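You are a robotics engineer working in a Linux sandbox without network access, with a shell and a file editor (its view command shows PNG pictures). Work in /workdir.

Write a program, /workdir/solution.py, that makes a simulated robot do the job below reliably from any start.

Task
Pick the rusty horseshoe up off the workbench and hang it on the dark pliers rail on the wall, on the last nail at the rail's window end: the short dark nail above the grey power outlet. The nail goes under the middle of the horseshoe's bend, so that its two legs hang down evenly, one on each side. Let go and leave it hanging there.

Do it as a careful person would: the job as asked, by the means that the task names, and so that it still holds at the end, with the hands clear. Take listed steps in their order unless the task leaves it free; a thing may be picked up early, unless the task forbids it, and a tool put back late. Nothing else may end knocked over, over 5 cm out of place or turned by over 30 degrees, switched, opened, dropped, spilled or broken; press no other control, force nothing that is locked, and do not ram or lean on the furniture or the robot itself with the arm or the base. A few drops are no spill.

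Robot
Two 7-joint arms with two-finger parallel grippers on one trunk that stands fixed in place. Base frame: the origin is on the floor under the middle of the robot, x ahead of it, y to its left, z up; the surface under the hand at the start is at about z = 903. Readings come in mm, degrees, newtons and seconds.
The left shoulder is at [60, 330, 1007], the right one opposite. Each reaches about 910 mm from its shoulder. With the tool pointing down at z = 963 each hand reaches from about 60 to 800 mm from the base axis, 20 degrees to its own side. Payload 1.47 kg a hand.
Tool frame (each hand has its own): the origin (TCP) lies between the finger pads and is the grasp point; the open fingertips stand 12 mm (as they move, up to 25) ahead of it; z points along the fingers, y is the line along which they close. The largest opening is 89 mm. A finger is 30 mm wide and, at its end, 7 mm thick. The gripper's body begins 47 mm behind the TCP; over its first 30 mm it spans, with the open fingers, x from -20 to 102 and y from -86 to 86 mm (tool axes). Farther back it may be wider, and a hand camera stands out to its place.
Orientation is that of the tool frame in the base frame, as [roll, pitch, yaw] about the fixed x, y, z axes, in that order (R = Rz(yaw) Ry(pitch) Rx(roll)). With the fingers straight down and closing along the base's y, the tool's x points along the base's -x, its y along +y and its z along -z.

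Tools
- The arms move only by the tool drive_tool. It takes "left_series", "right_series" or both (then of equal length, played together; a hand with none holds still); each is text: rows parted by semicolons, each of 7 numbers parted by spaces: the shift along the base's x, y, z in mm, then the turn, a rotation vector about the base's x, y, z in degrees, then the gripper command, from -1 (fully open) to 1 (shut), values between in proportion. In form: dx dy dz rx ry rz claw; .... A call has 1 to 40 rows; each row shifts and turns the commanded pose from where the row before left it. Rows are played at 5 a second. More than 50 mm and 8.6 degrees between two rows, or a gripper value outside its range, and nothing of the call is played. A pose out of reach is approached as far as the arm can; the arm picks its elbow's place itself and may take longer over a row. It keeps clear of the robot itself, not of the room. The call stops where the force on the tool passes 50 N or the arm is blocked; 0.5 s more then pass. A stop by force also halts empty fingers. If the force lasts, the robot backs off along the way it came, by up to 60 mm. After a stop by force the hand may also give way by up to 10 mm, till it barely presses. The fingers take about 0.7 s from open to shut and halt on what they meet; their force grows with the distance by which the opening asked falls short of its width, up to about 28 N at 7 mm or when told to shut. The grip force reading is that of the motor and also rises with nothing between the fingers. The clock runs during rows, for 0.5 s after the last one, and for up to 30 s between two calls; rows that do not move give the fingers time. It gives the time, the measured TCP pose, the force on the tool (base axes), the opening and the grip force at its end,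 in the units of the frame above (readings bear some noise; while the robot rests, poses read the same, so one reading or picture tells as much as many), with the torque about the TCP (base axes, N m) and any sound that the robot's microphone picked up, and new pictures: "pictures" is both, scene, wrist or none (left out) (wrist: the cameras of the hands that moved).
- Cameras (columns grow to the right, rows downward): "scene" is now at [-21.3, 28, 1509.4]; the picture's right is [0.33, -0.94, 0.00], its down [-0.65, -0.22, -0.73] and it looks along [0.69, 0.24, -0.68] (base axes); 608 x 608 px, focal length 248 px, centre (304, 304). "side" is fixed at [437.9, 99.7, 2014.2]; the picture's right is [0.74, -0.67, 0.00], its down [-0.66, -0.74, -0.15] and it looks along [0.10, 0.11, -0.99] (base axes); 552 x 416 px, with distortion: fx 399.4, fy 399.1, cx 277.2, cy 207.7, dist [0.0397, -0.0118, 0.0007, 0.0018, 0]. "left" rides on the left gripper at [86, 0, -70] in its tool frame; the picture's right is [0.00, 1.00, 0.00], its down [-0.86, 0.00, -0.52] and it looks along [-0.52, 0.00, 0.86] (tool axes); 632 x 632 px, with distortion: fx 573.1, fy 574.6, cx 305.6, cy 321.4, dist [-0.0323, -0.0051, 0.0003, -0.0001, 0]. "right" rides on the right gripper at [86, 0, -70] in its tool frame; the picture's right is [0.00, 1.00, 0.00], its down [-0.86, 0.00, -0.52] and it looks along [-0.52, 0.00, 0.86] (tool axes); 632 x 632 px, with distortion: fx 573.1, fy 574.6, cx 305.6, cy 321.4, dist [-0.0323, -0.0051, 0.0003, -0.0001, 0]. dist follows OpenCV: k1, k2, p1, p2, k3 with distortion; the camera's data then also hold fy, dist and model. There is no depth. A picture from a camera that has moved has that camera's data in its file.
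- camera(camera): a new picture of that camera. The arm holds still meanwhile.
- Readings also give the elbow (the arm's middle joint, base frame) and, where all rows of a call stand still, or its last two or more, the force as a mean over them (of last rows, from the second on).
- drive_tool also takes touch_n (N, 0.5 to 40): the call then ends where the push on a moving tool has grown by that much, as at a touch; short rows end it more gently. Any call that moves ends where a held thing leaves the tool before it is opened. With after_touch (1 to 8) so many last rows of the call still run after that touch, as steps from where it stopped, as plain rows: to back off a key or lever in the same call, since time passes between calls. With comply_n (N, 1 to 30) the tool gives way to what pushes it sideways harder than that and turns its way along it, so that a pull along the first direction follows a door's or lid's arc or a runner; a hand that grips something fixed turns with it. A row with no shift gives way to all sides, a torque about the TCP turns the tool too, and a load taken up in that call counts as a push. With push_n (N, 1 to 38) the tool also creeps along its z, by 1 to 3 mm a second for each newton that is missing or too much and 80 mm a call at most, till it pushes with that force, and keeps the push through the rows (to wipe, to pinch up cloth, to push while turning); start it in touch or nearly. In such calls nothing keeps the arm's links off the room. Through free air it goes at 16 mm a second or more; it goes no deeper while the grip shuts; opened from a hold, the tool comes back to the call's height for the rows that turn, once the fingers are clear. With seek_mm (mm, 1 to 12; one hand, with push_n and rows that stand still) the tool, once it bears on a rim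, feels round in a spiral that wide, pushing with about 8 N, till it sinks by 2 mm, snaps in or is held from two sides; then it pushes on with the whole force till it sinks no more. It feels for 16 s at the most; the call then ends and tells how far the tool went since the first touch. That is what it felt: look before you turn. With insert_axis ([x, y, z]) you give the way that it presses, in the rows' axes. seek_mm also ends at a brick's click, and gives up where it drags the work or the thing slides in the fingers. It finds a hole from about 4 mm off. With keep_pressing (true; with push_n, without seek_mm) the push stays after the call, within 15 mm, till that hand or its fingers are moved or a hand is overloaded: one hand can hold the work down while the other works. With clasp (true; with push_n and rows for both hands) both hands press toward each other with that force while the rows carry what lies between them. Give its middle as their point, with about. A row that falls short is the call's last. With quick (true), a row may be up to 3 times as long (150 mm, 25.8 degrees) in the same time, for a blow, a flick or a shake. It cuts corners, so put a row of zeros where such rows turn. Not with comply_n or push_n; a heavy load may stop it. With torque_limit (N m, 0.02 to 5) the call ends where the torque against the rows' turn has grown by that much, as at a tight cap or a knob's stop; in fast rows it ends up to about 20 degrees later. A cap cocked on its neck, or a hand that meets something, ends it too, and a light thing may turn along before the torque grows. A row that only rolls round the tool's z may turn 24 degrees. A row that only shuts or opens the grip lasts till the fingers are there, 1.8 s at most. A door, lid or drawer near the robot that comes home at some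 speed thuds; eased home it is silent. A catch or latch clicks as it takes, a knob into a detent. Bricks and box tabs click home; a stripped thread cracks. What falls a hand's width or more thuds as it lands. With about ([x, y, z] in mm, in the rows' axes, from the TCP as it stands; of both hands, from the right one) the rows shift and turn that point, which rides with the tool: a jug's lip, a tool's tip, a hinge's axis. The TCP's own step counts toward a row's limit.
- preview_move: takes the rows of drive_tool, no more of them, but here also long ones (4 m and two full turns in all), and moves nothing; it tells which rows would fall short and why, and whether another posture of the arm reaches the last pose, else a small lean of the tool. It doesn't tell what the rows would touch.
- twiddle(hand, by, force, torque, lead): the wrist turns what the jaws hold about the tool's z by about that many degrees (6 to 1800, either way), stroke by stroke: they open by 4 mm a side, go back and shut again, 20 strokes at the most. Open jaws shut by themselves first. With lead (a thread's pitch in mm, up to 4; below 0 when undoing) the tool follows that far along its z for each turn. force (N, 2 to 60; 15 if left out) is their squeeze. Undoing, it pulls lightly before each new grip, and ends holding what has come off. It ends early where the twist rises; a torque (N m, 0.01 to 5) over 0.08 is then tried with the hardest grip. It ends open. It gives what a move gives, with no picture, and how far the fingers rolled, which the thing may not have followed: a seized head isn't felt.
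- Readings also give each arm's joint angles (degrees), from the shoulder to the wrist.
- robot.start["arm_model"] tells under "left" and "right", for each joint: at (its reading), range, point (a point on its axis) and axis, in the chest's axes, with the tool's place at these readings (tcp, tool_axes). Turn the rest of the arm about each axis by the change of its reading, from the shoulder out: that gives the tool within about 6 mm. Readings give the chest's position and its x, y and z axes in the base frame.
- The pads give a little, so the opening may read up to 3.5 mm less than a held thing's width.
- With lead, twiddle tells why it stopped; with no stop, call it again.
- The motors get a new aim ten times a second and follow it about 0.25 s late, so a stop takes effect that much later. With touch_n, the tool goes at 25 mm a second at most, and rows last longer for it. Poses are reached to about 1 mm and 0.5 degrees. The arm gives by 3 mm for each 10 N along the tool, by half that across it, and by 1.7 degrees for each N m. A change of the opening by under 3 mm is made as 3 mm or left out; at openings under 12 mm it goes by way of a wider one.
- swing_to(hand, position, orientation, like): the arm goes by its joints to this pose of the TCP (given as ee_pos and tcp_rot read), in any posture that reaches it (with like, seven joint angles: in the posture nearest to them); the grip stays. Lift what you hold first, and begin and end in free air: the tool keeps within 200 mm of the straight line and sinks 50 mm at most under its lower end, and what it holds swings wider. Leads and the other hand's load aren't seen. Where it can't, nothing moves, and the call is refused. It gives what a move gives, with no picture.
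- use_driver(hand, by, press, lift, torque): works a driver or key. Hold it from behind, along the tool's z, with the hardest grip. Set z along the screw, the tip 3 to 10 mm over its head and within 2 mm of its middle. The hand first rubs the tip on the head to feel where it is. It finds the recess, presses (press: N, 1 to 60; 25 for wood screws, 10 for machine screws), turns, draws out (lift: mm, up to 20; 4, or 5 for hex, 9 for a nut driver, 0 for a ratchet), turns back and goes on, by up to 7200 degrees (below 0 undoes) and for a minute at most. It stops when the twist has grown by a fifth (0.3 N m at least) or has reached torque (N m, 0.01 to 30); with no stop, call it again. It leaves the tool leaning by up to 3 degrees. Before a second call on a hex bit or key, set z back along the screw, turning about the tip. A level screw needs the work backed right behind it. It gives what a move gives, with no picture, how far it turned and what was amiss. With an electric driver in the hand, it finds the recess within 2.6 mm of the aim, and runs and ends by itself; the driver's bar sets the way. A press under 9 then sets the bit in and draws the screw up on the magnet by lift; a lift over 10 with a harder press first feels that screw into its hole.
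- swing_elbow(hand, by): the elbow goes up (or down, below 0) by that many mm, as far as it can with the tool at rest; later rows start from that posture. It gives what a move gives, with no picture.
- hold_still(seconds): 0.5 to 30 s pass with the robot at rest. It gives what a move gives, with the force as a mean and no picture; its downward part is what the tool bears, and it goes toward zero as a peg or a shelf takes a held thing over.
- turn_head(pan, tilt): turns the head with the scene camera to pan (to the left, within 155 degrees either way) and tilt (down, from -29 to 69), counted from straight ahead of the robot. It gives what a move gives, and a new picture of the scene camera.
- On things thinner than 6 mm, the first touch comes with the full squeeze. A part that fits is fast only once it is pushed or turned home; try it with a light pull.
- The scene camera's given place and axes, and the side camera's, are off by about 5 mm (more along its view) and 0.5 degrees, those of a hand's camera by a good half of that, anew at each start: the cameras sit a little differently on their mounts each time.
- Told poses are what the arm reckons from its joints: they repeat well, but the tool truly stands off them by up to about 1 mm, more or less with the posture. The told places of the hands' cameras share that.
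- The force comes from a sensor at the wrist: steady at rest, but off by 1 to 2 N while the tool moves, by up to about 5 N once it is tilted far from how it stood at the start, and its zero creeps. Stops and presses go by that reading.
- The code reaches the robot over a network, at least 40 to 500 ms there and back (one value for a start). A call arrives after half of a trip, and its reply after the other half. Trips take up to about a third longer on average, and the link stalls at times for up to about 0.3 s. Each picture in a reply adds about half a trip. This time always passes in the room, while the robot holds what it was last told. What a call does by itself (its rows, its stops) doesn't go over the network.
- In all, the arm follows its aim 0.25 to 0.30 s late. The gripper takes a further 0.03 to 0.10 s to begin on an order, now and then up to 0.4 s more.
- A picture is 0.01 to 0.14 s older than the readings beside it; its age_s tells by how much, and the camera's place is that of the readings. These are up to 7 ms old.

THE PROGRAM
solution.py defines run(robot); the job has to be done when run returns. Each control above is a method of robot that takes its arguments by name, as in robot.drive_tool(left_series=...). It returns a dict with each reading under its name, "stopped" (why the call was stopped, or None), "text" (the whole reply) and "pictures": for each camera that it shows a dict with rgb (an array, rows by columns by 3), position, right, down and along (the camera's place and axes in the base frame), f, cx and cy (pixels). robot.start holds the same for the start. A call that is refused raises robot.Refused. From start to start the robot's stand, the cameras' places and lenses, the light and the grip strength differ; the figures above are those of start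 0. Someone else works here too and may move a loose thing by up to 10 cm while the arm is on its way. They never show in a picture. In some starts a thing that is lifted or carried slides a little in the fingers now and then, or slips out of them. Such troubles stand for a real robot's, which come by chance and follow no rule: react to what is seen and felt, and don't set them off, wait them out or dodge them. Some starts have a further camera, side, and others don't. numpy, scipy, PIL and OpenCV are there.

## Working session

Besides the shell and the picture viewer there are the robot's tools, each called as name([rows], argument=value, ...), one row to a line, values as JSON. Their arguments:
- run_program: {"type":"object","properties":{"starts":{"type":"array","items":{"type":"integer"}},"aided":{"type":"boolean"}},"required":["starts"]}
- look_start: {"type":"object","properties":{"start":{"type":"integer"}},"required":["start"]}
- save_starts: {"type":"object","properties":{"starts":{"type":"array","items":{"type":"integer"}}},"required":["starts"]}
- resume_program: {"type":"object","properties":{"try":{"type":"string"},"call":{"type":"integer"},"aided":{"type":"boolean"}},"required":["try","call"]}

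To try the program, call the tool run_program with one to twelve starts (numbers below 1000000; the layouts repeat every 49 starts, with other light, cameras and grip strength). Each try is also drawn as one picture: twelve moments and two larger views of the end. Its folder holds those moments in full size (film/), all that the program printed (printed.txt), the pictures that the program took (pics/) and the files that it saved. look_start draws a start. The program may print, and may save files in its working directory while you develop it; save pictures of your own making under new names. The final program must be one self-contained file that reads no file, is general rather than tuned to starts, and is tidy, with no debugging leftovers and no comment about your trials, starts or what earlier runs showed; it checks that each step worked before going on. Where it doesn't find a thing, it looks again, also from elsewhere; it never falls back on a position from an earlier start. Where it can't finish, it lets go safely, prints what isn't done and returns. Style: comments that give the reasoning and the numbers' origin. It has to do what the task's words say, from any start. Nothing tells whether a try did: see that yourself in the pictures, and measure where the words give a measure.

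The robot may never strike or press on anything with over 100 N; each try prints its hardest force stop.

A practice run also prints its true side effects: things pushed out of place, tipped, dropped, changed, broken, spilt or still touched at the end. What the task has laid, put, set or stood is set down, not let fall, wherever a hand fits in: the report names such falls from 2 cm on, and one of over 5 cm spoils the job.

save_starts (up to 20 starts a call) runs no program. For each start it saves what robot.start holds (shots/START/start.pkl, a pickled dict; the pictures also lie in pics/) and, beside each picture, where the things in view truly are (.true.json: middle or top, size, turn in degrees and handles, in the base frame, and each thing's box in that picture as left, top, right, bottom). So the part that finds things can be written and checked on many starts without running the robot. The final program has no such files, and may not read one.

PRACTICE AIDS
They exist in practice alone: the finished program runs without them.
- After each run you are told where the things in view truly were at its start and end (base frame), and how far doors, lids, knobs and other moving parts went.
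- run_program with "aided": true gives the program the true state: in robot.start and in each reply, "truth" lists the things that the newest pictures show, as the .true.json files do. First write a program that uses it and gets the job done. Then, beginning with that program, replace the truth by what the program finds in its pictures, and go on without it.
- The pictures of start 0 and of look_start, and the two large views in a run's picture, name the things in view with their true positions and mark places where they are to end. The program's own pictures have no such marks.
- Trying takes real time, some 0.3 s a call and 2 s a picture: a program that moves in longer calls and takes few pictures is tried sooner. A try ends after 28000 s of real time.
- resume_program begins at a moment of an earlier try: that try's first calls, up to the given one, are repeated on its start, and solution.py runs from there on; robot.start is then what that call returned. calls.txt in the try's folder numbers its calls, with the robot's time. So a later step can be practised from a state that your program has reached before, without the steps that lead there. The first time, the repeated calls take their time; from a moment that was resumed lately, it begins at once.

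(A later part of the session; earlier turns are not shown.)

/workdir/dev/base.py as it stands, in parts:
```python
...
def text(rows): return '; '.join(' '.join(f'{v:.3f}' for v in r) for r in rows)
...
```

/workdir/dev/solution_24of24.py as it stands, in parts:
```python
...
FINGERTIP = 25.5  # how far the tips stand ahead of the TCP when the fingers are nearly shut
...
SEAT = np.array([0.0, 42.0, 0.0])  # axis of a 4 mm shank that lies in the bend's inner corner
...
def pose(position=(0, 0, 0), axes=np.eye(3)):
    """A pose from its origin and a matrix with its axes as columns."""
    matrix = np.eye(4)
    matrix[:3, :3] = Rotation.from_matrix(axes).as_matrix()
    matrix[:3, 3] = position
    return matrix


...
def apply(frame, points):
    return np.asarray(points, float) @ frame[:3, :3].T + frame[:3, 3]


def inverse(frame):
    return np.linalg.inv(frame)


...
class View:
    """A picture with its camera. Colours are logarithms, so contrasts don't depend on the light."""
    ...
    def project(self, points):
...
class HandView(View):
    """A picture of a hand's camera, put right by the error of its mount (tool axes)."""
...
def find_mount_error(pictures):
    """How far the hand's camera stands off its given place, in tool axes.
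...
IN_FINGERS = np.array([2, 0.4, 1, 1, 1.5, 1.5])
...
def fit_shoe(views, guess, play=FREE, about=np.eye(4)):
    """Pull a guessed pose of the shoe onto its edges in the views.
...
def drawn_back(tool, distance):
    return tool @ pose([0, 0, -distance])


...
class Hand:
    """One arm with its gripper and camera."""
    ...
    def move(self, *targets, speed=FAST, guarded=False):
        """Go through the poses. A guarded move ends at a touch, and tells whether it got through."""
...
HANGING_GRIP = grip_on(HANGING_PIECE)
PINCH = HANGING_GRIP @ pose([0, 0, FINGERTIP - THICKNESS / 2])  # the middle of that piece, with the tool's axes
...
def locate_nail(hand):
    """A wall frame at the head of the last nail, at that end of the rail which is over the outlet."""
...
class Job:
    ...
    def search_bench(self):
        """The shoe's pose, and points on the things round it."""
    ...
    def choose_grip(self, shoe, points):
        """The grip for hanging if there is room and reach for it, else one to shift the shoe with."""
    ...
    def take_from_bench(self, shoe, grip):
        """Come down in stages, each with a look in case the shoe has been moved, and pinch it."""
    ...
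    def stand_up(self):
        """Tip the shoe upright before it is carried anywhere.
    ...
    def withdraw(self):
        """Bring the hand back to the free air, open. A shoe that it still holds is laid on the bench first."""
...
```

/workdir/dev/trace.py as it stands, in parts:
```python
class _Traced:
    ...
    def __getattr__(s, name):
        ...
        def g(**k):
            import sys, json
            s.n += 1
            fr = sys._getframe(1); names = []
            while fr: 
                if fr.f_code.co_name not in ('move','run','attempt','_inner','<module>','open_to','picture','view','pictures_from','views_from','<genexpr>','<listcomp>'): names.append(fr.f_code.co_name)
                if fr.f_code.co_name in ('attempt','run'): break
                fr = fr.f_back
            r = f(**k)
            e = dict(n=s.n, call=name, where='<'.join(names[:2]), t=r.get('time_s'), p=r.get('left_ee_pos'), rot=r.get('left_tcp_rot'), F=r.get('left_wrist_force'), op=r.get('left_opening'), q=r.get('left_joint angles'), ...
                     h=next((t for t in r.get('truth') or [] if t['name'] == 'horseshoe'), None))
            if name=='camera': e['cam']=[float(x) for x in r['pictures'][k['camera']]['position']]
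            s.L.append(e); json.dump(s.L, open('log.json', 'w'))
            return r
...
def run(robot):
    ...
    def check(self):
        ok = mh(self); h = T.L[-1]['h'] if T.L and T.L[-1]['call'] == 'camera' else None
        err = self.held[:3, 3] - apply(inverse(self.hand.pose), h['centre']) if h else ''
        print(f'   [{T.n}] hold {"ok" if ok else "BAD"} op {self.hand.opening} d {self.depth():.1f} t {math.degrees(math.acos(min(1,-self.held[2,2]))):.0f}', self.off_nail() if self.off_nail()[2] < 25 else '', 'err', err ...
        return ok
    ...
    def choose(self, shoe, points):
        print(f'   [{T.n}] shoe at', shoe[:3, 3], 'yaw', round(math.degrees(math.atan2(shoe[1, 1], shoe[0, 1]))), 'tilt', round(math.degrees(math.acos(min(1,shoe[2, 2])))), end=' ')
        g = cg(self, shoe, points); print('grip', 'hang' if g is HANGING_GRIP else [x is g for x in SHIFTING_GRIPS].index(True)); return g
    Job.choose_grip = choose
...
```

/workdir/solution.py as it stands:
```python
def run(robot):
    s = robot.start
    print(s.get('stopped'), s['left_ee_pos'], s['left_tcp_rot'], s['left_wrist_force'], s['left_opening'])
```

resume_program(try="036_start492", call=127)

```text
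start 492: the program ran to its end; ended at 226 s after 0 calls; force stops 1, the hardest at 50 N; side effects: none; picture: runs/038_start492/film.png
truly, at the start (base frame, mm): horseshoe middle [365.0, 148.0, 907.0], turned -90.0 degrees; pincers nail top [884.0, 200.0, 1215.0], turned -90.0 degrees; jar lid middle [558.0, -141.0, 999.0], turned -90.0 degrees; rivet box middle [344.0, -17.0, 922.0], turned -94.0 degrees; flashlight button middle [534.0, 55.0, 953.0], slid to -0.0 (shut 0.0, open 3.0); flashlight middle [526.0, 22.0, 927.0], turned -104.0 degrees; jar middle [558.0, -141.0, 953.0], turned -90.0 degrees; jar lid middle [638.0, -66.0, 974.0], turned -90.0 degrees; jar middle [638.0, -66.0, 940.0], turned -90.0 degrees; rubber glove middle [382.0, 350.0, 915.0]
truly, at the end (base frame, mm): horseshoe middle [384.0, 150.0, 907.0], turned -105.0 degrees; pincers nail top [884.0, 200.0, 1215.0], turned -90.0 degrees; flashlight button middle [534.0, 55.0, 953.0], slid to -0.0 (shut 0.0, open 3.0); flashlight middle [526.0, 22.0, 927.0], turned -104.0 degrees; rivet box middle [344.0, -17.0, 922.0], turned -94.0 degrees; rubber glove middle [382.0, 350.0, 915.0]; jar lid middle [638.0, -66.0, 974.0], turned -90.0 degrees; jar middle [638.0, -66.0, 940.0], turned -90.0 degrees; jar lid middle [558.0, -141.0, 999.0], turned -90.0 degrees; rubber glove middle [602.0, 379.0, 916.0]; jar middle [558.0, -141.0, 953.0], turned -90.0 degrees; wooden dowel middle [688.0, 396.0, 909.0], turned -94.0 degrees; started nail middle [556.0, -400.0, 969.0], slid to 0.0 (shut 0.0, open 22.0)
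truly, parts that move: flashlight button slides from 0 (shut) to 3 (open) mm: -0 at the start, -0 to -0 on the way, -0 at the end; started nail slides from 0 (shut) to 22 (open) mm: 0 at the start, 0 to 0 on the way, 0 at the end; purple pliers jaw turns from 0 (shut) to 28 (open) degrees: 0 at the start, 0 to 0 on the way, 0 at the end; third grey pliers jaw turns from 0 (shut) to 28 (open) degrees: 0 at the start, 0 to 0 on the way, 0 at the end; second red pliers jaw turns from 0 (shut) to 28 (open) degrees: 0.2 at the start, 0.2 to 0.2 on the way, 0.2 at the end
None [441.6, 145.2, 1040.6] [179.9, -0.2, -102.6] [0.0, -0.7, -0.3] 34.0
```

resume_program(try="036_start492", call=68)

```text
start 492: the program ran to its end; ended at 121 s after 0 calls; force stops 0; side effects: horseshoe is still touched; picture: runs/039_start492/film.png
truly, at the start (base frame, mm): horseshoe middle [365.0, 148.0, 907.0], turned -90.0 degrees; pincers nail top [884.0, 200.0, 1215.0], turned -90.0 degrees; jar lid middle [558.0, -141.0, 999.0], turned -90.0 degrees; rivet box middle [344.0, -17.0, 922.0], turned -94.0 degrees; flashlight button middle [534.0, 55.0, 953.0], slid to -0.0 (shut 0.0, open 3.0); flashlight middle [526.0, 22.0, 927.0], turned -104.0 degrees; jar middle [558.0, -141.0, 953.0], turned -90.0 degrees; jar lid middle [638.0, -66.0, 974.0], turned -90.0 degrees; jar middle [638.0, -66.0, 940.0], turned -90.0 degrees; rubber glove middle [382.0, 350.0, 915.0]
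truly, at the end (base frame, mm): horseshoe middle [385.0, 150.0, 917.0], turned -105.0 degrees; pincers nail top [884.0, 200.0, 1215.0], turned -90.0 degrees; flashlight button middle [534.0, 55.0, 953.0], slid to -0.0 (shut 0.0, open 3.0); flashlight middle [526.0, 22.0, 927.0], turned -104.0 degrees; rivet box middle [344.0, -17.0, 922.0], turned -94.0 degrees; rubber glove middle [382.0, 350.0, 915.0]; jar middle [638.0, -66.0, 940.0], turned -90.0 degrees; jar lid middle [638.0, -66.0, 974.0], turned -90.0 degrees; rubber glove middle [602.0, 379.0, 916.0]; jar middle [558.0, -141.0, 953.0], turned -90.0 degrees; jar lid middle [558.0, -141.0, 999.0], turned -90.0 degrees; wooden dowel middle [688.0, 396.0, 909.0], turned -94.0 degrees; sander dust bag middle [315.0, 238.0, 564.0]; started nail middle [556.0, -400.0, 969.0], slid to 0.0 (shut 0.0, open 22.0)
truly, parts that move: flashlight button slides from 0 (shut) to 3 (open) mm: -0 at the start, -0 to -0 on the way, -0 at the end; started nail slides from 0 (shut) to 22 (open) mm: 0 at the start, 0 to 0 on the way, 0 at the end; purple pliers jaw turns from 0 (shut) to 28 (open) degrees: 0 at the start, 0 to 0 on the way, 0 at the end; third grey pliers jaw turns from 0 (shut) to 28 (open) degrees: 0 at the start, 0 to 0 on the way, 0 at the end; second red pliers jaw turns from 0 (shut) to 28 (open) degrees: 0.2 at the start, 0.2 to 0.2 on the way, 0.2 at the end
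stopped in row 5 (left hand): the force on the tool changed by as much as was asked; the commanded pose now lies on the row's line, as far along as the tool got [440.1, 144.7, 947.6] [179.9, 0.2, -102.4] [0.0, -0.3, -3.5] 19.9
```

resume_program(try="036_start492", call=98)

```text
start 492: the program ran to its end; ended at 170 s after 0 calls; force stops 1, the hardest at 54 N; side effects: none; picture: runs/040_start492/film.png
truly, at the start (base frame, mm): horseshoe middle [365.0, 148.0, 907.0], turned -90.0 degrees; pincers nail top [884.0, 200.0, 1215.0], turned -90.0 degrees; jar lid middle [558.0, -141.0, 999.0], turned -90.0 degrees; rivet box middle [344.0, -17.0, 922.0], turned -94.0 degrees; flashlight button middle [534.0, 55.0, 953.0], slid to -0.0 (shut 0.0, open 3.0); flashlight middle [526.0, 22.0, 927.0], turned -104.0 degrees; jar middle [558.0, -141.0, 953.0], turned -90.0 degrees; jar lid middle [638.0, -66.0, 974.0], turned -90.0 degrees; jar middle [638.0, -66.0, 940.0], turned -90.0 degrees; rubber glove middle [382.0, 350.0, 915.0]
truly, at the end (base frame, mm): horseshoe middle [392.0, 150.0, 907.0], turned -108.0 degrees; pincers nail top [884.0, 200.0, 1215.0], turned -90.0 degrees; flashlight button middle [534.0, 55.0, 953.0], slid to -0.0 (shut 0.0, open 3.0); flashlight middle [526.0, 22.0, 927.0], turned -104.0 degrees; rivet box middle [344.0, -17.0, 922.0], turned -94.0 degrees; rubber glove middle [382.0, 350.0, 915.0]; rubber glove middle [602.0, 379.0, 916.0]; jar lid middle [638.0, -66.0, 974.0], turned -90.0 degrees; jar middle [638.0, -66.0, 940.0], turned -90.0 degrees; jar middle [558.0, -141.0, 953.0], turned -90.0 degrees; jar lid middle [558.0, -141.0, 999.0], turned -90.0 degrees; wooden dowel middle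 [688.0, 396.0, 909.0], turned -94.0 degrees; sander dust bag middle [315.0, 238.0, 564.0]; started nail middle [556.0, -400.0, 969.0], slid to 0.0 (shut 0.0, open 22.0)
truly, parts that move: flashlight button slides from 0 (shut) to 3 (open) mm: -0 at the start, -0 to -0 on the way, -0 at the end; started nail slides from 0 (shut) to 22 (open) mm: 0 at the start, 0 to 0 on the way, 0 at the end
None [430.2, 149.8, 957.1] [146.1, 5.6, -105.2] [-0.6, -1.5, 0.0] 0.0
```

resume_program(try="036_start492", call=96)

```text
start 492: the program ran to its end; ended at 170 s after 0 calls; force stops 0; side effects: horseshoe is still touched; picture: runs/041_start492/film.png
truly, at the start (base frame, mm): horseshoe middle [365.0, 148.0, 907.0], turned -90.0 degrees; pincers nail top [884.0, 200.0, 1215.0], turned -90.0 degrees; jar lid middle [558.0, -141.0, 999.0], turned -90.0 degrees; rivet box middle [344.0, -17.0, 922.0], turned -94.0 degrees; flashlight button middle [534.0, 55.0, 953.0], slid to -0.0 (shut 0.0, open 3.0); flashlight middle [526.0, 22.0, 927.0], turned -104.0 degrees; jar middle [558.0, -141.0, 953.0], turned -90.0 degrees; jar lid middle [638.0, -66.0, 974.0], turned -90.0 degrees; jar middle [638.0, -66.0, 940.0], turned -90.0 degrees; rubber glove middle [382.0, 350.0, 915.0]
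truly, at the end (base frame, mm): horseshoe middle [386.0, 150.0, 926.0], turned -105.0 degrees; pincers nail top [884.0, 200.0, 1215.0], turned -90.0 degrees; flashlight button middle [534.0, 55.0, 953.0], slid to -0.0 (shut 0.0, open 3.0); flashlight middle [526.0, 22.0, 927.0], turned -104.0 degrees; rivet box middle [344.0, -17.0, 922.0], turned -94.0 degrees; rubber glove middle [382.0, 350.0, 915.0]; jar lid middle [638.0, -66.0, 974.0], turned -90.0 degrees; jar middle [638.0, -66.0, 940.0], turned -90.0 degrees; rubber glove middle [602.0, 379.0, 916.0]; jar middle [558.0, -141.0, 953.0], turned -90.0 degrees; jar lid middle [558.0, -141.0, 999.0], turned -90.0 degrees; wooden dowel middle [688.0, 396.0, 909.0], turned -94.0 degrees; sander dust bag middle [315.0, 238.0, 564.0]; started nail middle [556.0, -400.0, 969.0], slid to 0.0 (shut 0.0, open 22.0)
truly, parts that move: flashlight button slides from 0 (shut) to 3 (open) mm: -0 at the start, -0 to -0 on the way, -0 at the end; started nail slides from 0 (shut) to 22 (open) mm: 0 at the start, 0 to 0 on the way, 0 at the end
None [441.2, 144.7, 955.3] [-179.8, 0.0, -102.5] [-0.1, -0.7, -3.4] 19.9
```

```bash
cd /workdir && cp dev/solution_24of24.py solution.py && cat > dev/top.py <<'EOF'
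import sys, json, glob, numpy as np, cv2
from PIL import Image, ImageDraw
exec(open('/workdir/dev/solution_24of24.py').read())
def load(f):
    d=json.load(open(f[:-4]+'.json')); d['rgb']=np.array(Image.open(f).convert('RGB')); return d
fs=sys.argv[1:]
ims=[]
for f in fs:
    d=load(f); v=View(d)
    xs=np.arange(920,200,-1.0); ys=np.arange(520,-200,-1.0)
    X,Y=np.meshgrid(xs,ys,indexing='ij')
    px=v.project(np.dstack([X,Y,np.full(X.shape,905.)])).astype(np.float32)
    im=Image.fromarray(cv2.remap(d['rgb'],px,None,cv2.INTER_CUBIC)); dr=ImageDraw.Draw(im)
    for x in range(300,901,100): dr.line([(0,920-x),(720,920-x)],fill=(0,255,255)); dr.text((2,920-x),str(x))
    for y in range(-100,501,100): dr.line([(520-y,0),(520-y,720)],fill=(0,255,255)); dr.text((522-y,2),str(y))
    ims.append(np.array(im))
Image.fromarray(np.hstack(ims)).save('/workdir/dev/m.png')
EOF
ls runs/035_start32/pics/ | tr '\n' ' '; python3 dev/top.py runs/035_start32/pics/000_scene.png runs/035_start32/pics/021_left.png
```

```text
000_left.json 000_left.png 000_right.json 000_right.png 000_scene.json 000_scene.png 000_side.json 000_side.png 006_left.json 006_left.png 008_left.json 008_left.png 013_left.json 013_left.png 016_left.json 016_left.png 018_left.json 018_left.png 022_left.json 022_left.png 024_left.json 024_left.png 026_left.json 026_left.png 029_left.json 029_left.png 032_left.json 032_left.png 036_left.json 036_left.png 040_left.json 040_left.png 043_left.json 043_left.png 045_left.json 045_left.png 050_left.json 050_left.png 063_left.json 063_left.png 065_left.json 065_left.png Traceback (most recent call last):
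  File "/workdir/dev/top.py", line 9, in <module>
    d=load(f); v=View(d)
  File "/workdir/dev/top.py", line 5, in load
    d=json.load(open(f[:-4]+'.json')); d['rgb']=np.array(Image.open(f).convert('RGB')); return d
                ~~~~^^^^^^^^^^^^^^^^
FileNotFoundError: [Errno 2] No such file or directory: 'runs/035_start32/pics/021_left.json'
```

```bash
cd /workdir && python3 dev/top.py runs/035_start32/pics/000_side.png runs/035_start32/pics/022_left.png
```

```text
(no output)
```

View /workdir/dev/m.png

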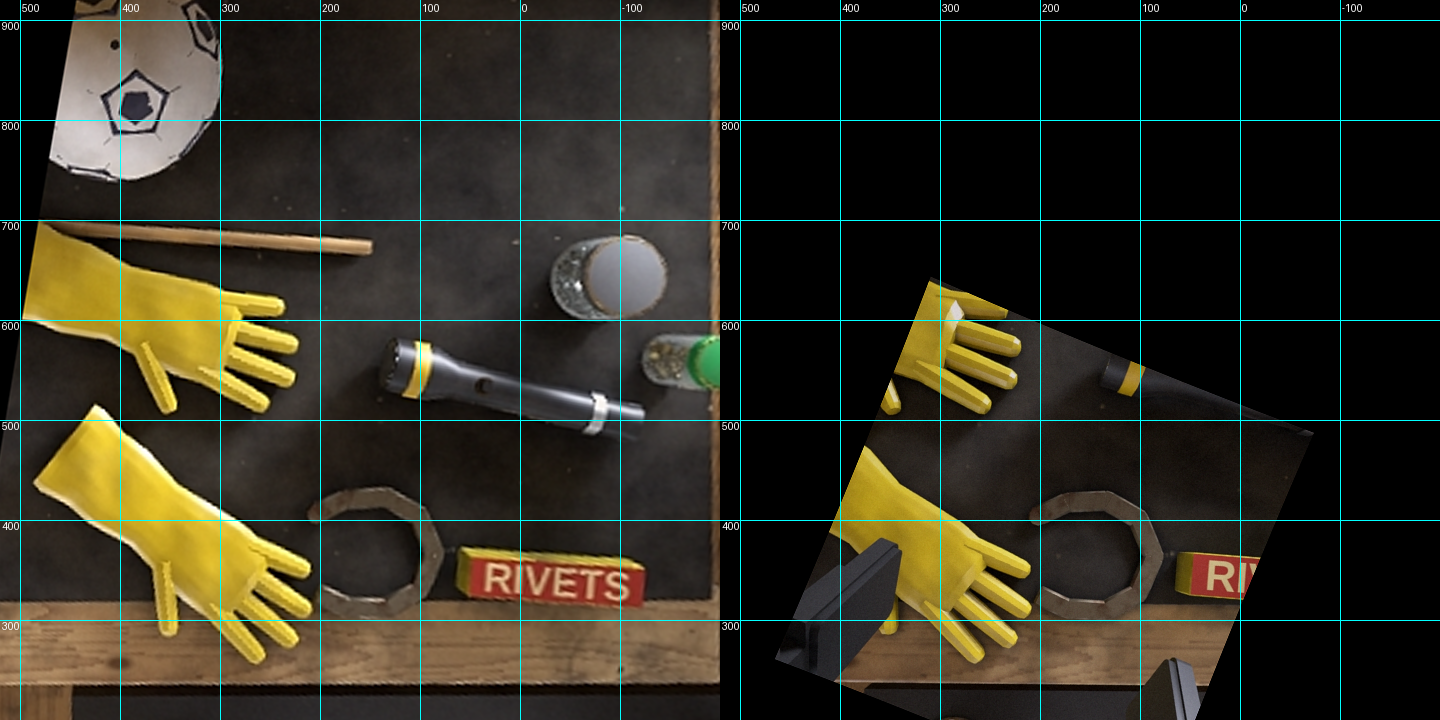

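```bash
cd /workdir && sed -n '66,70p;89,101p;122,128p' runs/036_start492/calls.txt | tr '\n' ';'; echo; for r in 038 039 040 041; do echo $r; ls runs/${r}_start492; tail -n 9 runs/${r}_start492/calls.txt | tr '\n' ';'; echo; done
```

```text
66 115.3 s preview_move;67 119.0 s drive_tool;68 120.8 s drive_tool;69 122.4 s drive_tool;70 125.1 s drive_tool;89 157.2 s drive_tool;90 157.4 s camera;91 161.3 s drive_tool;92 161.6 s camera;93 164.6 s drive_tool;94 165.9 s drive_tool;95 166.2 s preview_move;96 169.5 s drive_tool;97 170.9 s drive_tool;98 172.8 s drive_tool;99 175.0 s drive_tool;100 176.9 s drive_tool;101 180.1 s drive_tool;122 213.4 s preview_move;123 217.2 s drive_tool;124 219.7 s drive_tool;125 221.5 s drive_tool;126 224.2 s drive_tool;127 226.0 s drive_tool;128 227.9 s drive_tool;
038
calls.txt
film
film.png
printed.txt
solution.py
119 208.7 s camera;120 211.8 s drive_tool;121 213.2 s drive_tool;122 213.4 s preview_move;123 217.2 s drive_tool;124 219.7 s drive_tool;125 221.5 s drive_tool;126 224.2 s drive_tool;127 226.0 s drive_tool;
039
calls.txt
film
film.png
printed.txt
solution.py
60 106.1 s drive_tool;61 106.3 s camera;62 110.2 s drive_tool;63 110.5 s camera;64 113.7 s drive_tool;65 115.1 s drive_tool;66 115.3 s preview_move;67 119.0 s drive_tool;68 120.8 s drive_tool;
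040
calls.txt
film
film.png
printed.txt
solution.py
90 157.4 s camera;91 159.2 s drive_tool;92 159.4 s camera;93 162.4 s drive_tool;94 163.8 s drive_tool;95 164.0 s preview_move;96 166.6 s drive_tool;97 167.9 s drive_tool;98 169.8 s drive_tool;
041
calls.txt
film
film.png
printed.txt
solution.py
88 155.4 s drive_tool;89 157.2 s drive_tool;90 157.4 s camera;91 161.3 s drive_tool;92 161.6 s camera;93 164.6 s drive_tool;94 165.9 s drive_tool;95 166.2 s preview_move;96 169.9 s drive_tool;
```

```bash
cd /workdir && cat > dev/loop.py <<'EOF'

def run(robot):
    idle = Hand(robot, "right"); idle.move(pose([300, -280, idle.pose[2, 3]], idle.pose[:3, :3]))
    hand = Hand(robot, 'left')
    job = Job(hand, locate_nail(hand))
    for _ in range(16):
        try:
            job.withdraw()
            shoe, points = job.search_bench()
            grip = job.choose_grip(shoe, points)
            job.take_from_bench(shoe, grip)
            if grip is HANGING_GRIP:
                job.stand_up()
        except (Setback, robot.Refused) as e:
            print('setback', str(e)[:24])
        except GiveUp as e:
            print('giveup', e); break
    job.withdraw()
EOF
python3 - <<'EOF'
s=open('/workdir/dev/trace.py').read()
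s=s.replace("        print(f'   [{T.n}] hold","        0 and print(f'   [{T.n}] hold")
s=s.replace("        print(f'   [{T.n}] shoe at'","        0 and print(f'   [{T.n}] shoe at'").replace("g = cg(self, shoe, points); print(","g = cg(self, shoe, points); 0 and print(")
s=s.replace("stopped=r.get('stopped'),","stopped=r.get('stopped'), text=r.get('text') if r.get('stopped') else None,")
open('/workdir/dev/trace_quiet.py','w').write(s)
EOF
cat src/p*.py dev/loop.py dev/trace_quiet.py > solution.py
```

```text
(no output)
```

run_program(starts=[492,500,496], aided=true)

```text
start 492: the program ran to its end; ended at 754 s after 429 calls; force stops 0; side effects: none; picture: runs/042_start492/film.png
truly, at the start (base frame, mm): horseshoe middle [365.0, 148.0, 907.0], turned -90.0 degrees; pincers nail top [884.0, 200.0, 1215.0], turned -90.0 degrees; jar lid middle [558.0, -141.0, 999.0], turned -90.0 degrees; rivet box middle [344.0, -17.0, 922.0], turned -94.0 degrees; flashlight button middle [534.0, 55.0, 953.0], slid to -0.0 (shut 0.0, open 3.0); flashlight middle [526.0, 22.0, 927.0], turned -104.0 degrees; jar middle [558.0, -141.0, 953.0], turned -90.0 degrees; jar lid middle [638.0, -66.0, 974.0], turned -90.0 degrees; jar middle [638.0, -66.0, 940.0], turned -90.0 degrees; rubber glove middle [382.0, 350.0, 915.0]
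truly, at the end (base frame, mm): horseshoe middle [389.0, 149.0, 907.0], turned -105.0 degrees; pincers nail top [884.0, 200.0, 1215.0], turned -90.0 degrees; flashlight button middle [534.0, 55.0, 953.0], slid to -0.0 (shut 0.0, open 3.0); flashlight middle [526.0, 22.0, 927.0], turned -104.0 degrees; rivet box middle [344.0, -17.0, 922.0], turned -94.0 degrees; rubber glove middle [381.0, 350.0, 915.0]; jar lid middle [638.0, -66.0, 974.0], turned -90.0 degrees; jar lid middle [558.0, -141.0, 999.0], turned -90.0 degrees; rubber glove middle [602.0, 379.0, 916.0]; jar middle [638.0, -66.0, 940.0], turned -90.0 degrees; jar middle [558.0, -141.0, 953.0], turned -90.0 degrees; started nail middle [556.0, -400.0, 969.0], slid to 0.0 (shut 0.0, open 22.0); wooden dowel middle [688.0, 396.0, 909.0], turned -94.0 degrees
truly, parts that move: flashlight button slides from 0 (shut) to 3 (open) mm: -0 at the start, -0 to -0 on the way, -0 at the end; started nail slides from 0 (shut) to 22 (open) mm: 0 at the start, 0 to 0 on the way, 0 at the end; purple pliers jaw turns from 0 (shut) to 28 (open) degrees: 0 at the start, 0 to 0 on the way, 0 at the end; third grey pliers jaw turns from 0 (shut) to 28 (open) degrees: 0 at the start, 0 to 0 on the way, 0 at the end; second red pliers jaw turns from 0 (shut) to 28 (open) degrees: 0.2 at the start, 0.2 to 0.2 on the way, 0.2 at the end
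   [15] nail [ 872.4  200.9 1214.3] q [ 28.  -0.  -9. 133.  27. -46. -50.]
setback the shoe has slid too fa
setback stopped in row 8 (left h
setback stopped in row 5 (left h
setback the shoe has slid too fa
setback the shoe has slid too fa
setback the shoe has slid too fa
setback the shoe has slid too fa
setback stopped in row 5 (left h

start 500: the program ran to its end; ended at 827 s after 451 calls; force stops 0; side effects: none; picture: runs/042_start500/film.png
truly, at the start (base frame, mm): horseshoe middle [365.0, 98.0, 907.0], turned -90.0 degrees; pincers nail top [884.0, 150.0, 1215.0], turned -90.0 degrees; rivet box middle [344.0, -67.0, 922.0], turned -94.0 degrees; jar lid middle [558.0, -191.0, 999.0], turned -90.0 degrees; flashlight button middle [534.0, 5.0, 953.0], slid to -0.0 (shut 0.0, open 3.0); flashlight middle [526.0, -28.0, 927.0], turned -104.0 degrees; rubber glove middle [382.0, 300.0, 915.0]; jar middle [558.0, -191.0, 953.0], turned -90.0 degrees
truly, at the end (base frame, mm): horseshoe middle [385.0, 104.0, 907.0], turned -107.0 degrees; pincers nail top [884.0, 150.0, 1215.0], turned -90.0 degrees; flashlight button middle [534.0, 5.0, 953.0], slid to -0.0 (shut 0.0, open 3.0); flashlight middle [526.0, -28.0, 927.0], turned -104.0 degrees; rivet box middle [344.0, -67.0, 922.0], turned -94.0 degrees; rubber glove middle [381.0, 300.0, 915.0]; jar lid middle [638.0, -116.0, 974.0], turned -90.0 degrees; jar lid middle [558.0, -191.0, 999.0], turned -90.0 degrees; jar middle [638.0, -116.0, 940.0], turned -90.0 degrees; jar middle [558.0, -191.0, 953.0], turned -90.0 degrees; rubber glove middle [602.0, 329.0, 916.0]; wooden dowel middle [688.0, 346.0, 909.0], turned -94.0 degrees; started nail middle [556.0, -450.0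, 969.0], slid to 0.0 (shut 0.0, open 22.0)
truly, parts that move: flashlight button slides from 0 (shut) to 3 (open) mm: -0 at the start, -0 to -0 on the way, -0 at the end; purple pliers jaw turns from 0 (shut) to 28 (open) degrees: 0 at the start, 0 to 0 on the way, 0 at the end; third grey pliers jaw turns from 0 (shut) to 28 (open) degrees: 0 at the start, 0 to 0 on the way, 0 at the end; second red pliers jaw turns from 0 (shut) to 28 (open) degrees: 0.2 at the start, 0.2 to 0.2 on the way, 0.2 at the end; started nail slides from 0 (shut) to 22 (open) mm: 0 at the start, 0 to 0 on the way, 0 at the end
   [15] nail [ 872.1  152.3 1213.3] q [ 43.   4. -14. 127.  40. -48. -59.]
setback the shoe has slid too fa
setback stopped in row 4 (left h
setback the shoe has slid too fa
setback stopped in row 7 (left h
setback the shoe has slid too fa
setback stopped in row 4 (left h
setback stopped in row 7 (left h
setback the shoe has slid too fa
setback the shoe has slid too fa

start 496: the program ran to its end; ended at 596 s after 356 calls; force stops 0; side effects: none; picture: runs/042_start496/film.png
truly, at the start (base frame, mm): horseshoe middle [365.0, 198.0, 907.0], turned -90.0 degrees; pincers nail top [884.0, 250.0, 1215.0], turned -90.0 degrees; rivet box middle [344.0, 33.0, 922.0], turned -94.0 degrees; jar lid middle [558.0, -91.0, 999.0], turned -90.0 degrees; rubber glove middle [382.0, 400.0, 915.0]; flashlight button middle [534.0, 105.0, 953.0], slid to -0.0 (shut 0.0, open 3.0); flashlight middle [526.0, 72.0, 927.0], turned -104.0 degrees; jar middle [558.0, -91.0, 953.0], turned -90.0 degrees; jar lid middle [638.0, -16.0, 974.0], turned -90.0 degrees
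truly, at the end (base frame, mm): horseshoe middle [406.0, 203.0, 907.0], turned -90.0 degrees; pincers nail top [884.0, 250.0, 1215.0], turned -90.0 degrees; flashlight middle [526.0, 72.0, 927.0], turned -104.0 degrees; rubber glove middle [382.0, 400.0, 915.0]; rivet box middle [344.0, 33.0, 922.0], turned -94.0 degrees; jar lid middle [638.0, -16.0, 974.0], turned -90.0 degrees; rubber glove middle [602.0, 429.0, 916.0]; jar lid middle [558.0, -91.0, 999.0], turned -90.0 degrees; jar middle [638.0, -16.0, 940.0], turned -90.0 degrees; jar middle [558.0, -91.0, 953.0], turned -90.0 degrees; started nail middle [556.0, -350.0, 969.0], slid to 0.0 (shut 0.0, open 22.0); wooden dowel middle [688.0, 446.0, 909.0], turned -94.0 degrees
truly, parts that move: flashlight button slides from 0 (shut) to 3 (open) mm: -0 at the start, -0 to -0 on the way, -0 at the end; started nail slides from 0 (shut) to 22 (open) mm: 0 at the start, 0 to 0 on the way, 0 at the end; purple pliers jaw turns from 0 (shut) to 28 (open) degrees: 0 at the start, 0 to 0 on the way, 0 at the end; third grey pliers jaw turns from 0 (shut) to 28 (open) degrees: 0 at the start, 0 to 0 on the way, 0 at the end; second red pliers jaw turns from 0 (shut) to 28 (open) degrees: 0.2 at the start, 0.2 to 0.2 on the way, 0.2 at the end
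   [16] nail [ 871.7  252.1 1214.6] q [ 18.  -3.  -8. 136.  15. -44. -42.]
setback stopped in row 7 (left h
setback stopped in row 11 (left 
setback stopped in row 6 (left h
setback stopped in row 8 (left h
setback stopped in row 5 (left h
setback stopped in row 5 (left h
setback the fingers didn't get r
setback stopped in row 7 (left h
setback stopped in row 5 (left h
```

```bash
cd /workdir && cp dev/solution_24of24.py solution.py && python3 - <<'EOF'
import json,glob,numpy as np
rows=[]
for f in glob.glob('runs/042_*/log.json'):
    for e in json.load(open(f)):
        if e['F'] is not None and e['call']!='camera': rows.append((np.linalg.norm(e['F']),f[9:17],e['n'],e['where'],e['F'],e['p'],e['op'],(e['stopped'] or '')[:60]))
rows.sort(reverse=True)
for r in rows[:8]: print(r)
import collections
c=collections.defaultdict(list)
for r in rows: c[r[3]].append(r[0])
for k,v in c.items(): print(k,len(v),round(max(v),1))
L=json.load(open('runs/042_start496/log.json'))
for i,e in enumerate(L):
    if e['where'].startswith('close_on') and e['call']!='camera' and (e['op'] not in (None,) and abs(e['op']-20)>1.5 and abs(e['op']-36)>2 or (e['p'] and e['p'][2]>931)): print(e['n'],e['p'],e['rot'],e['F'],e['op'],(e['stopped'] or '')[:50])
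EOF
```

```text
(np.float64(8.780091115700337), 'start500', 198, 'close_on<take_from_bench', [-2.9, 1.2, 8.2], [441.2, 97.6, 928.1], 20.0, '')
(np.float64(5.921148537234985), 'start500', 409, 'close_on<take_from_bench', [-2.0, 0.9, 5.5], [440.3, 95.8, 928.0], 20.0, '')
(np.float64(5.910160742314882), 'start500', 438, 'close_on<take_from_bench', [-1.2, 1.0, 5.7], [441.8, 96.8, 927.7], 20.0, '')
(np.float64(5.697367813297646), 'start500', 300, 'close_on<take_from_bench', [-1.1, 1.0, 5.5], [442.3, 100.0, 927.6], 20.0, '')
(np.float64(5.277309920783504), 'start492', 31, 'close_on<take_from_bench', [-2.0, -0.9, 4.8], [419.6, 159.5, 928.4], 19.9, '')
(np.float64(5.146843692983108), 'start492', 365, 'close_on<take_from_bench', [-2.3, -0.2, 4.6], [439.4, 146.4, 928.2], 19.9, '')
(np.float64(5.139066063011839), 'start492', 338, 'stand_up', [-0.9, -1.6, -4.8], [411.0, 161.2, 1142.1], 19.9, '')
(np.float64(5.107837115648853), 'start492', 312, 'lay_down<withdraw', [-0.7, -1.6, -4.8], [411.2, 161.1, 1142.9], 19.9, '')
close_on<take_from_bench 89 8.8
stand_up 39 5.1
lay_down<withdraw 92 5.1
withdraw 182 5.1
travel<locate_nail 13 1.9
search_bench 135 1.8
locate_nail<locate 15 1.8
take_from_bench 135 1.6
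travel<search_bench 45 1.6
let_go<lay_down 58 1.6
 3 0.3
281 [443.3, 105.6, 935.2] [180.0, 0.1, 170.1] [-0.7, 0.0, 0.8] 36.4 stopped in row 14 (left hand): the force on the to
```

```bash
cd /workdir && cat > dev/holds.py <<'EOF'
import sys, json, glob, numpy as np
from PIL import Image
exec(open('/workdir/dev/solution_24of24.py').read())
np.set_printoptions(precision=1,suppress=True)
def load(f):
    d=json.load(open(f[:-4]+'.json')); d['rgb']=np.array(Image.open(f).convert('RGB')); return d
for run in sys.argv[1:]:
    fs=sorted(glob.glob(f'runs/{run}/pics/*_left.png'))[1:]
    err=find_mount_error([load(f) for f in fs[:5]])
    for f in fs[5:]:
        d=load(f); v=HandView(d,20.,err)
        if v.tool[0,3]>760 and v.tool[2,3]<1215 and abs(v.tool[2,2])<0.3:
            fits=[fit_shoe([v],drawn_back(v.tool,k)@inverse(HANGING_GRIP),IN_FINGERS,PINCH) for k in np.arange(-6,42,1.5)]
            b=max(fits,key=lambda x:x.match); held=inverse(v.tool)@b.pose
            print(run,f[-12:-9],'tool',v.tool[:3,3],'sup %.2f'%b.support,'d %.1f'%(FINGERTIP-4-(held@PINCH)[2,3]),'tilt %.0f'%math.degrees(math.acos(min(1,-held[2,2]))),'seat',apply(b.pose,SEAT))
EOF
python3 dev/holds.py 036_start501 036_start500 036_start496
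```

```text
036_start501 172 tool [ 830.8  256.5 1171.1] sup 1.00 d 1.6 tilt 1 seat [ 841.4  201.  1225.2]
036_start501 176 tool [ 864.4  256.8 1161.1] sup 1.00 d 1.8 tilt 1 seat [ 879.   201.4 1214.7]
036_start501 187 tool [ 771.9  204.3 1185.2] sup 0.73 d 13.6 tilt 1 seat [ 780.9  131.6 1203.9]
036_start501 189 tool [ 781.6  148.5 1210.2] sup 0.58 d 8.1 tilt 1 seat [ 794.    75.  1235.8]
036_start500 392 tool [ 828.4  208.8 1171. ] sup 1.00 d -2.4 tilt 1 seat [ 845.1  153.1 1227.1]
036_start500 395 tool [ 858.3  208.9 1158.8] sup 0.96 d -2.2 tilt 2 seat [ 879.2  153.2 1213.9]
036_start500 406 tool [ 771.5  154.5 1184.2] sup 0.58 d 3.5 tilt 0 seat [ 790.3   80.1 1197.4]
036_start500 408 tool [ 781.8  100.5 1210.1] sup 0.62 d 4.7 tilt 5 seat [ 795.1   25.1 1233. ]
036_start496 047 tool [ 831.7  308.  1171.4] sup 0.95 d 10.2 tilt 1 seat [ 833.1  252.2 1223.7]
036_start496 354 tool [ 831.8  308.8 1172. ] sup 1.00 d 7.4 tilt 1 seat [ 836.2  252.5 1224.6]
036_start496 358 tool [ 870.7  309.1 1162.6] sup 1.00 d 7.5 tilt 1 seat [ 879.8  254.5 1215.9]
036_start496 367 tool [ 772.1  254.6 1185. ] sup 0.62 d 6.7 tilt 1 seat [ 788.5  181.6 1200.2]
036_start496 369 tool [ 782.7  199.4 1209.6] sup 0.54 d 8.5 tilt 4 seat [ 792.8  123.7 1235.7]
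```

```bash
cd /workdir && grep -l "no longer" runs/*/printed.txt | tr '\n' ' '; echo; for f in runs/*/printed.txt; do grep -m1 "shoe at" $f | sed "s|^|$(dirname $f | cut -c6-) |"; done | awk '{print $1,$5,$6,$7,$8,$9,$10}' | awk '{gsub(/[\[\]]/,""); if ($2<360||$2>370) print}'; cat runs/*/printed.txt | grep -E "^Setback|^Not|askew" | sed 's/row [0-9]*/row N/' | cut -c1-90 | sort | uniq -c | sort -rn
```

```text
026_start7 422.2 105.2 906.8 yaw -32 tilt
     55 Setback: stopped in row N (left hand): the held thing left the tool; the commanded pose is
     25 The horseshoe hangs askew; setting it right.
     20 Setback: the shoe has slid too far in the fingers to be carried.
      7 Setback: the shoe wasn't felt and seen to rest on the nail.
      6 Setback: a pose was out of reach.
      4 Setback: the shoe has slid too far out of the fingers to be carried.
      3 Setback: the shoe slid in the fingers as it was lifted.
      2 Not done: the horseshoe isn't seen to hang evenly on the nail: too many setbacks.
      2 Not done: the horseshoe isn't seen to hang evenly on the nail: the horseshoe wasn't found 
      1 Setback: the fingers didn't get round the band.
      1 Setback: stopped in row N (left hand): the arm was blocked (forearm on something outside);
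      1 Setback: slipped out.
```

```bash
cd /workdir && cat src/p*.py > solution.py && md5sum solution.py dev/solution_24of24.py
```

```text
b8e8b2f144dfb165e594cf9d9d0f58f9  solution.py
b8e8b2f144dfb165e594cf9d9d0f58f9  dev/solution_24of24.py
```

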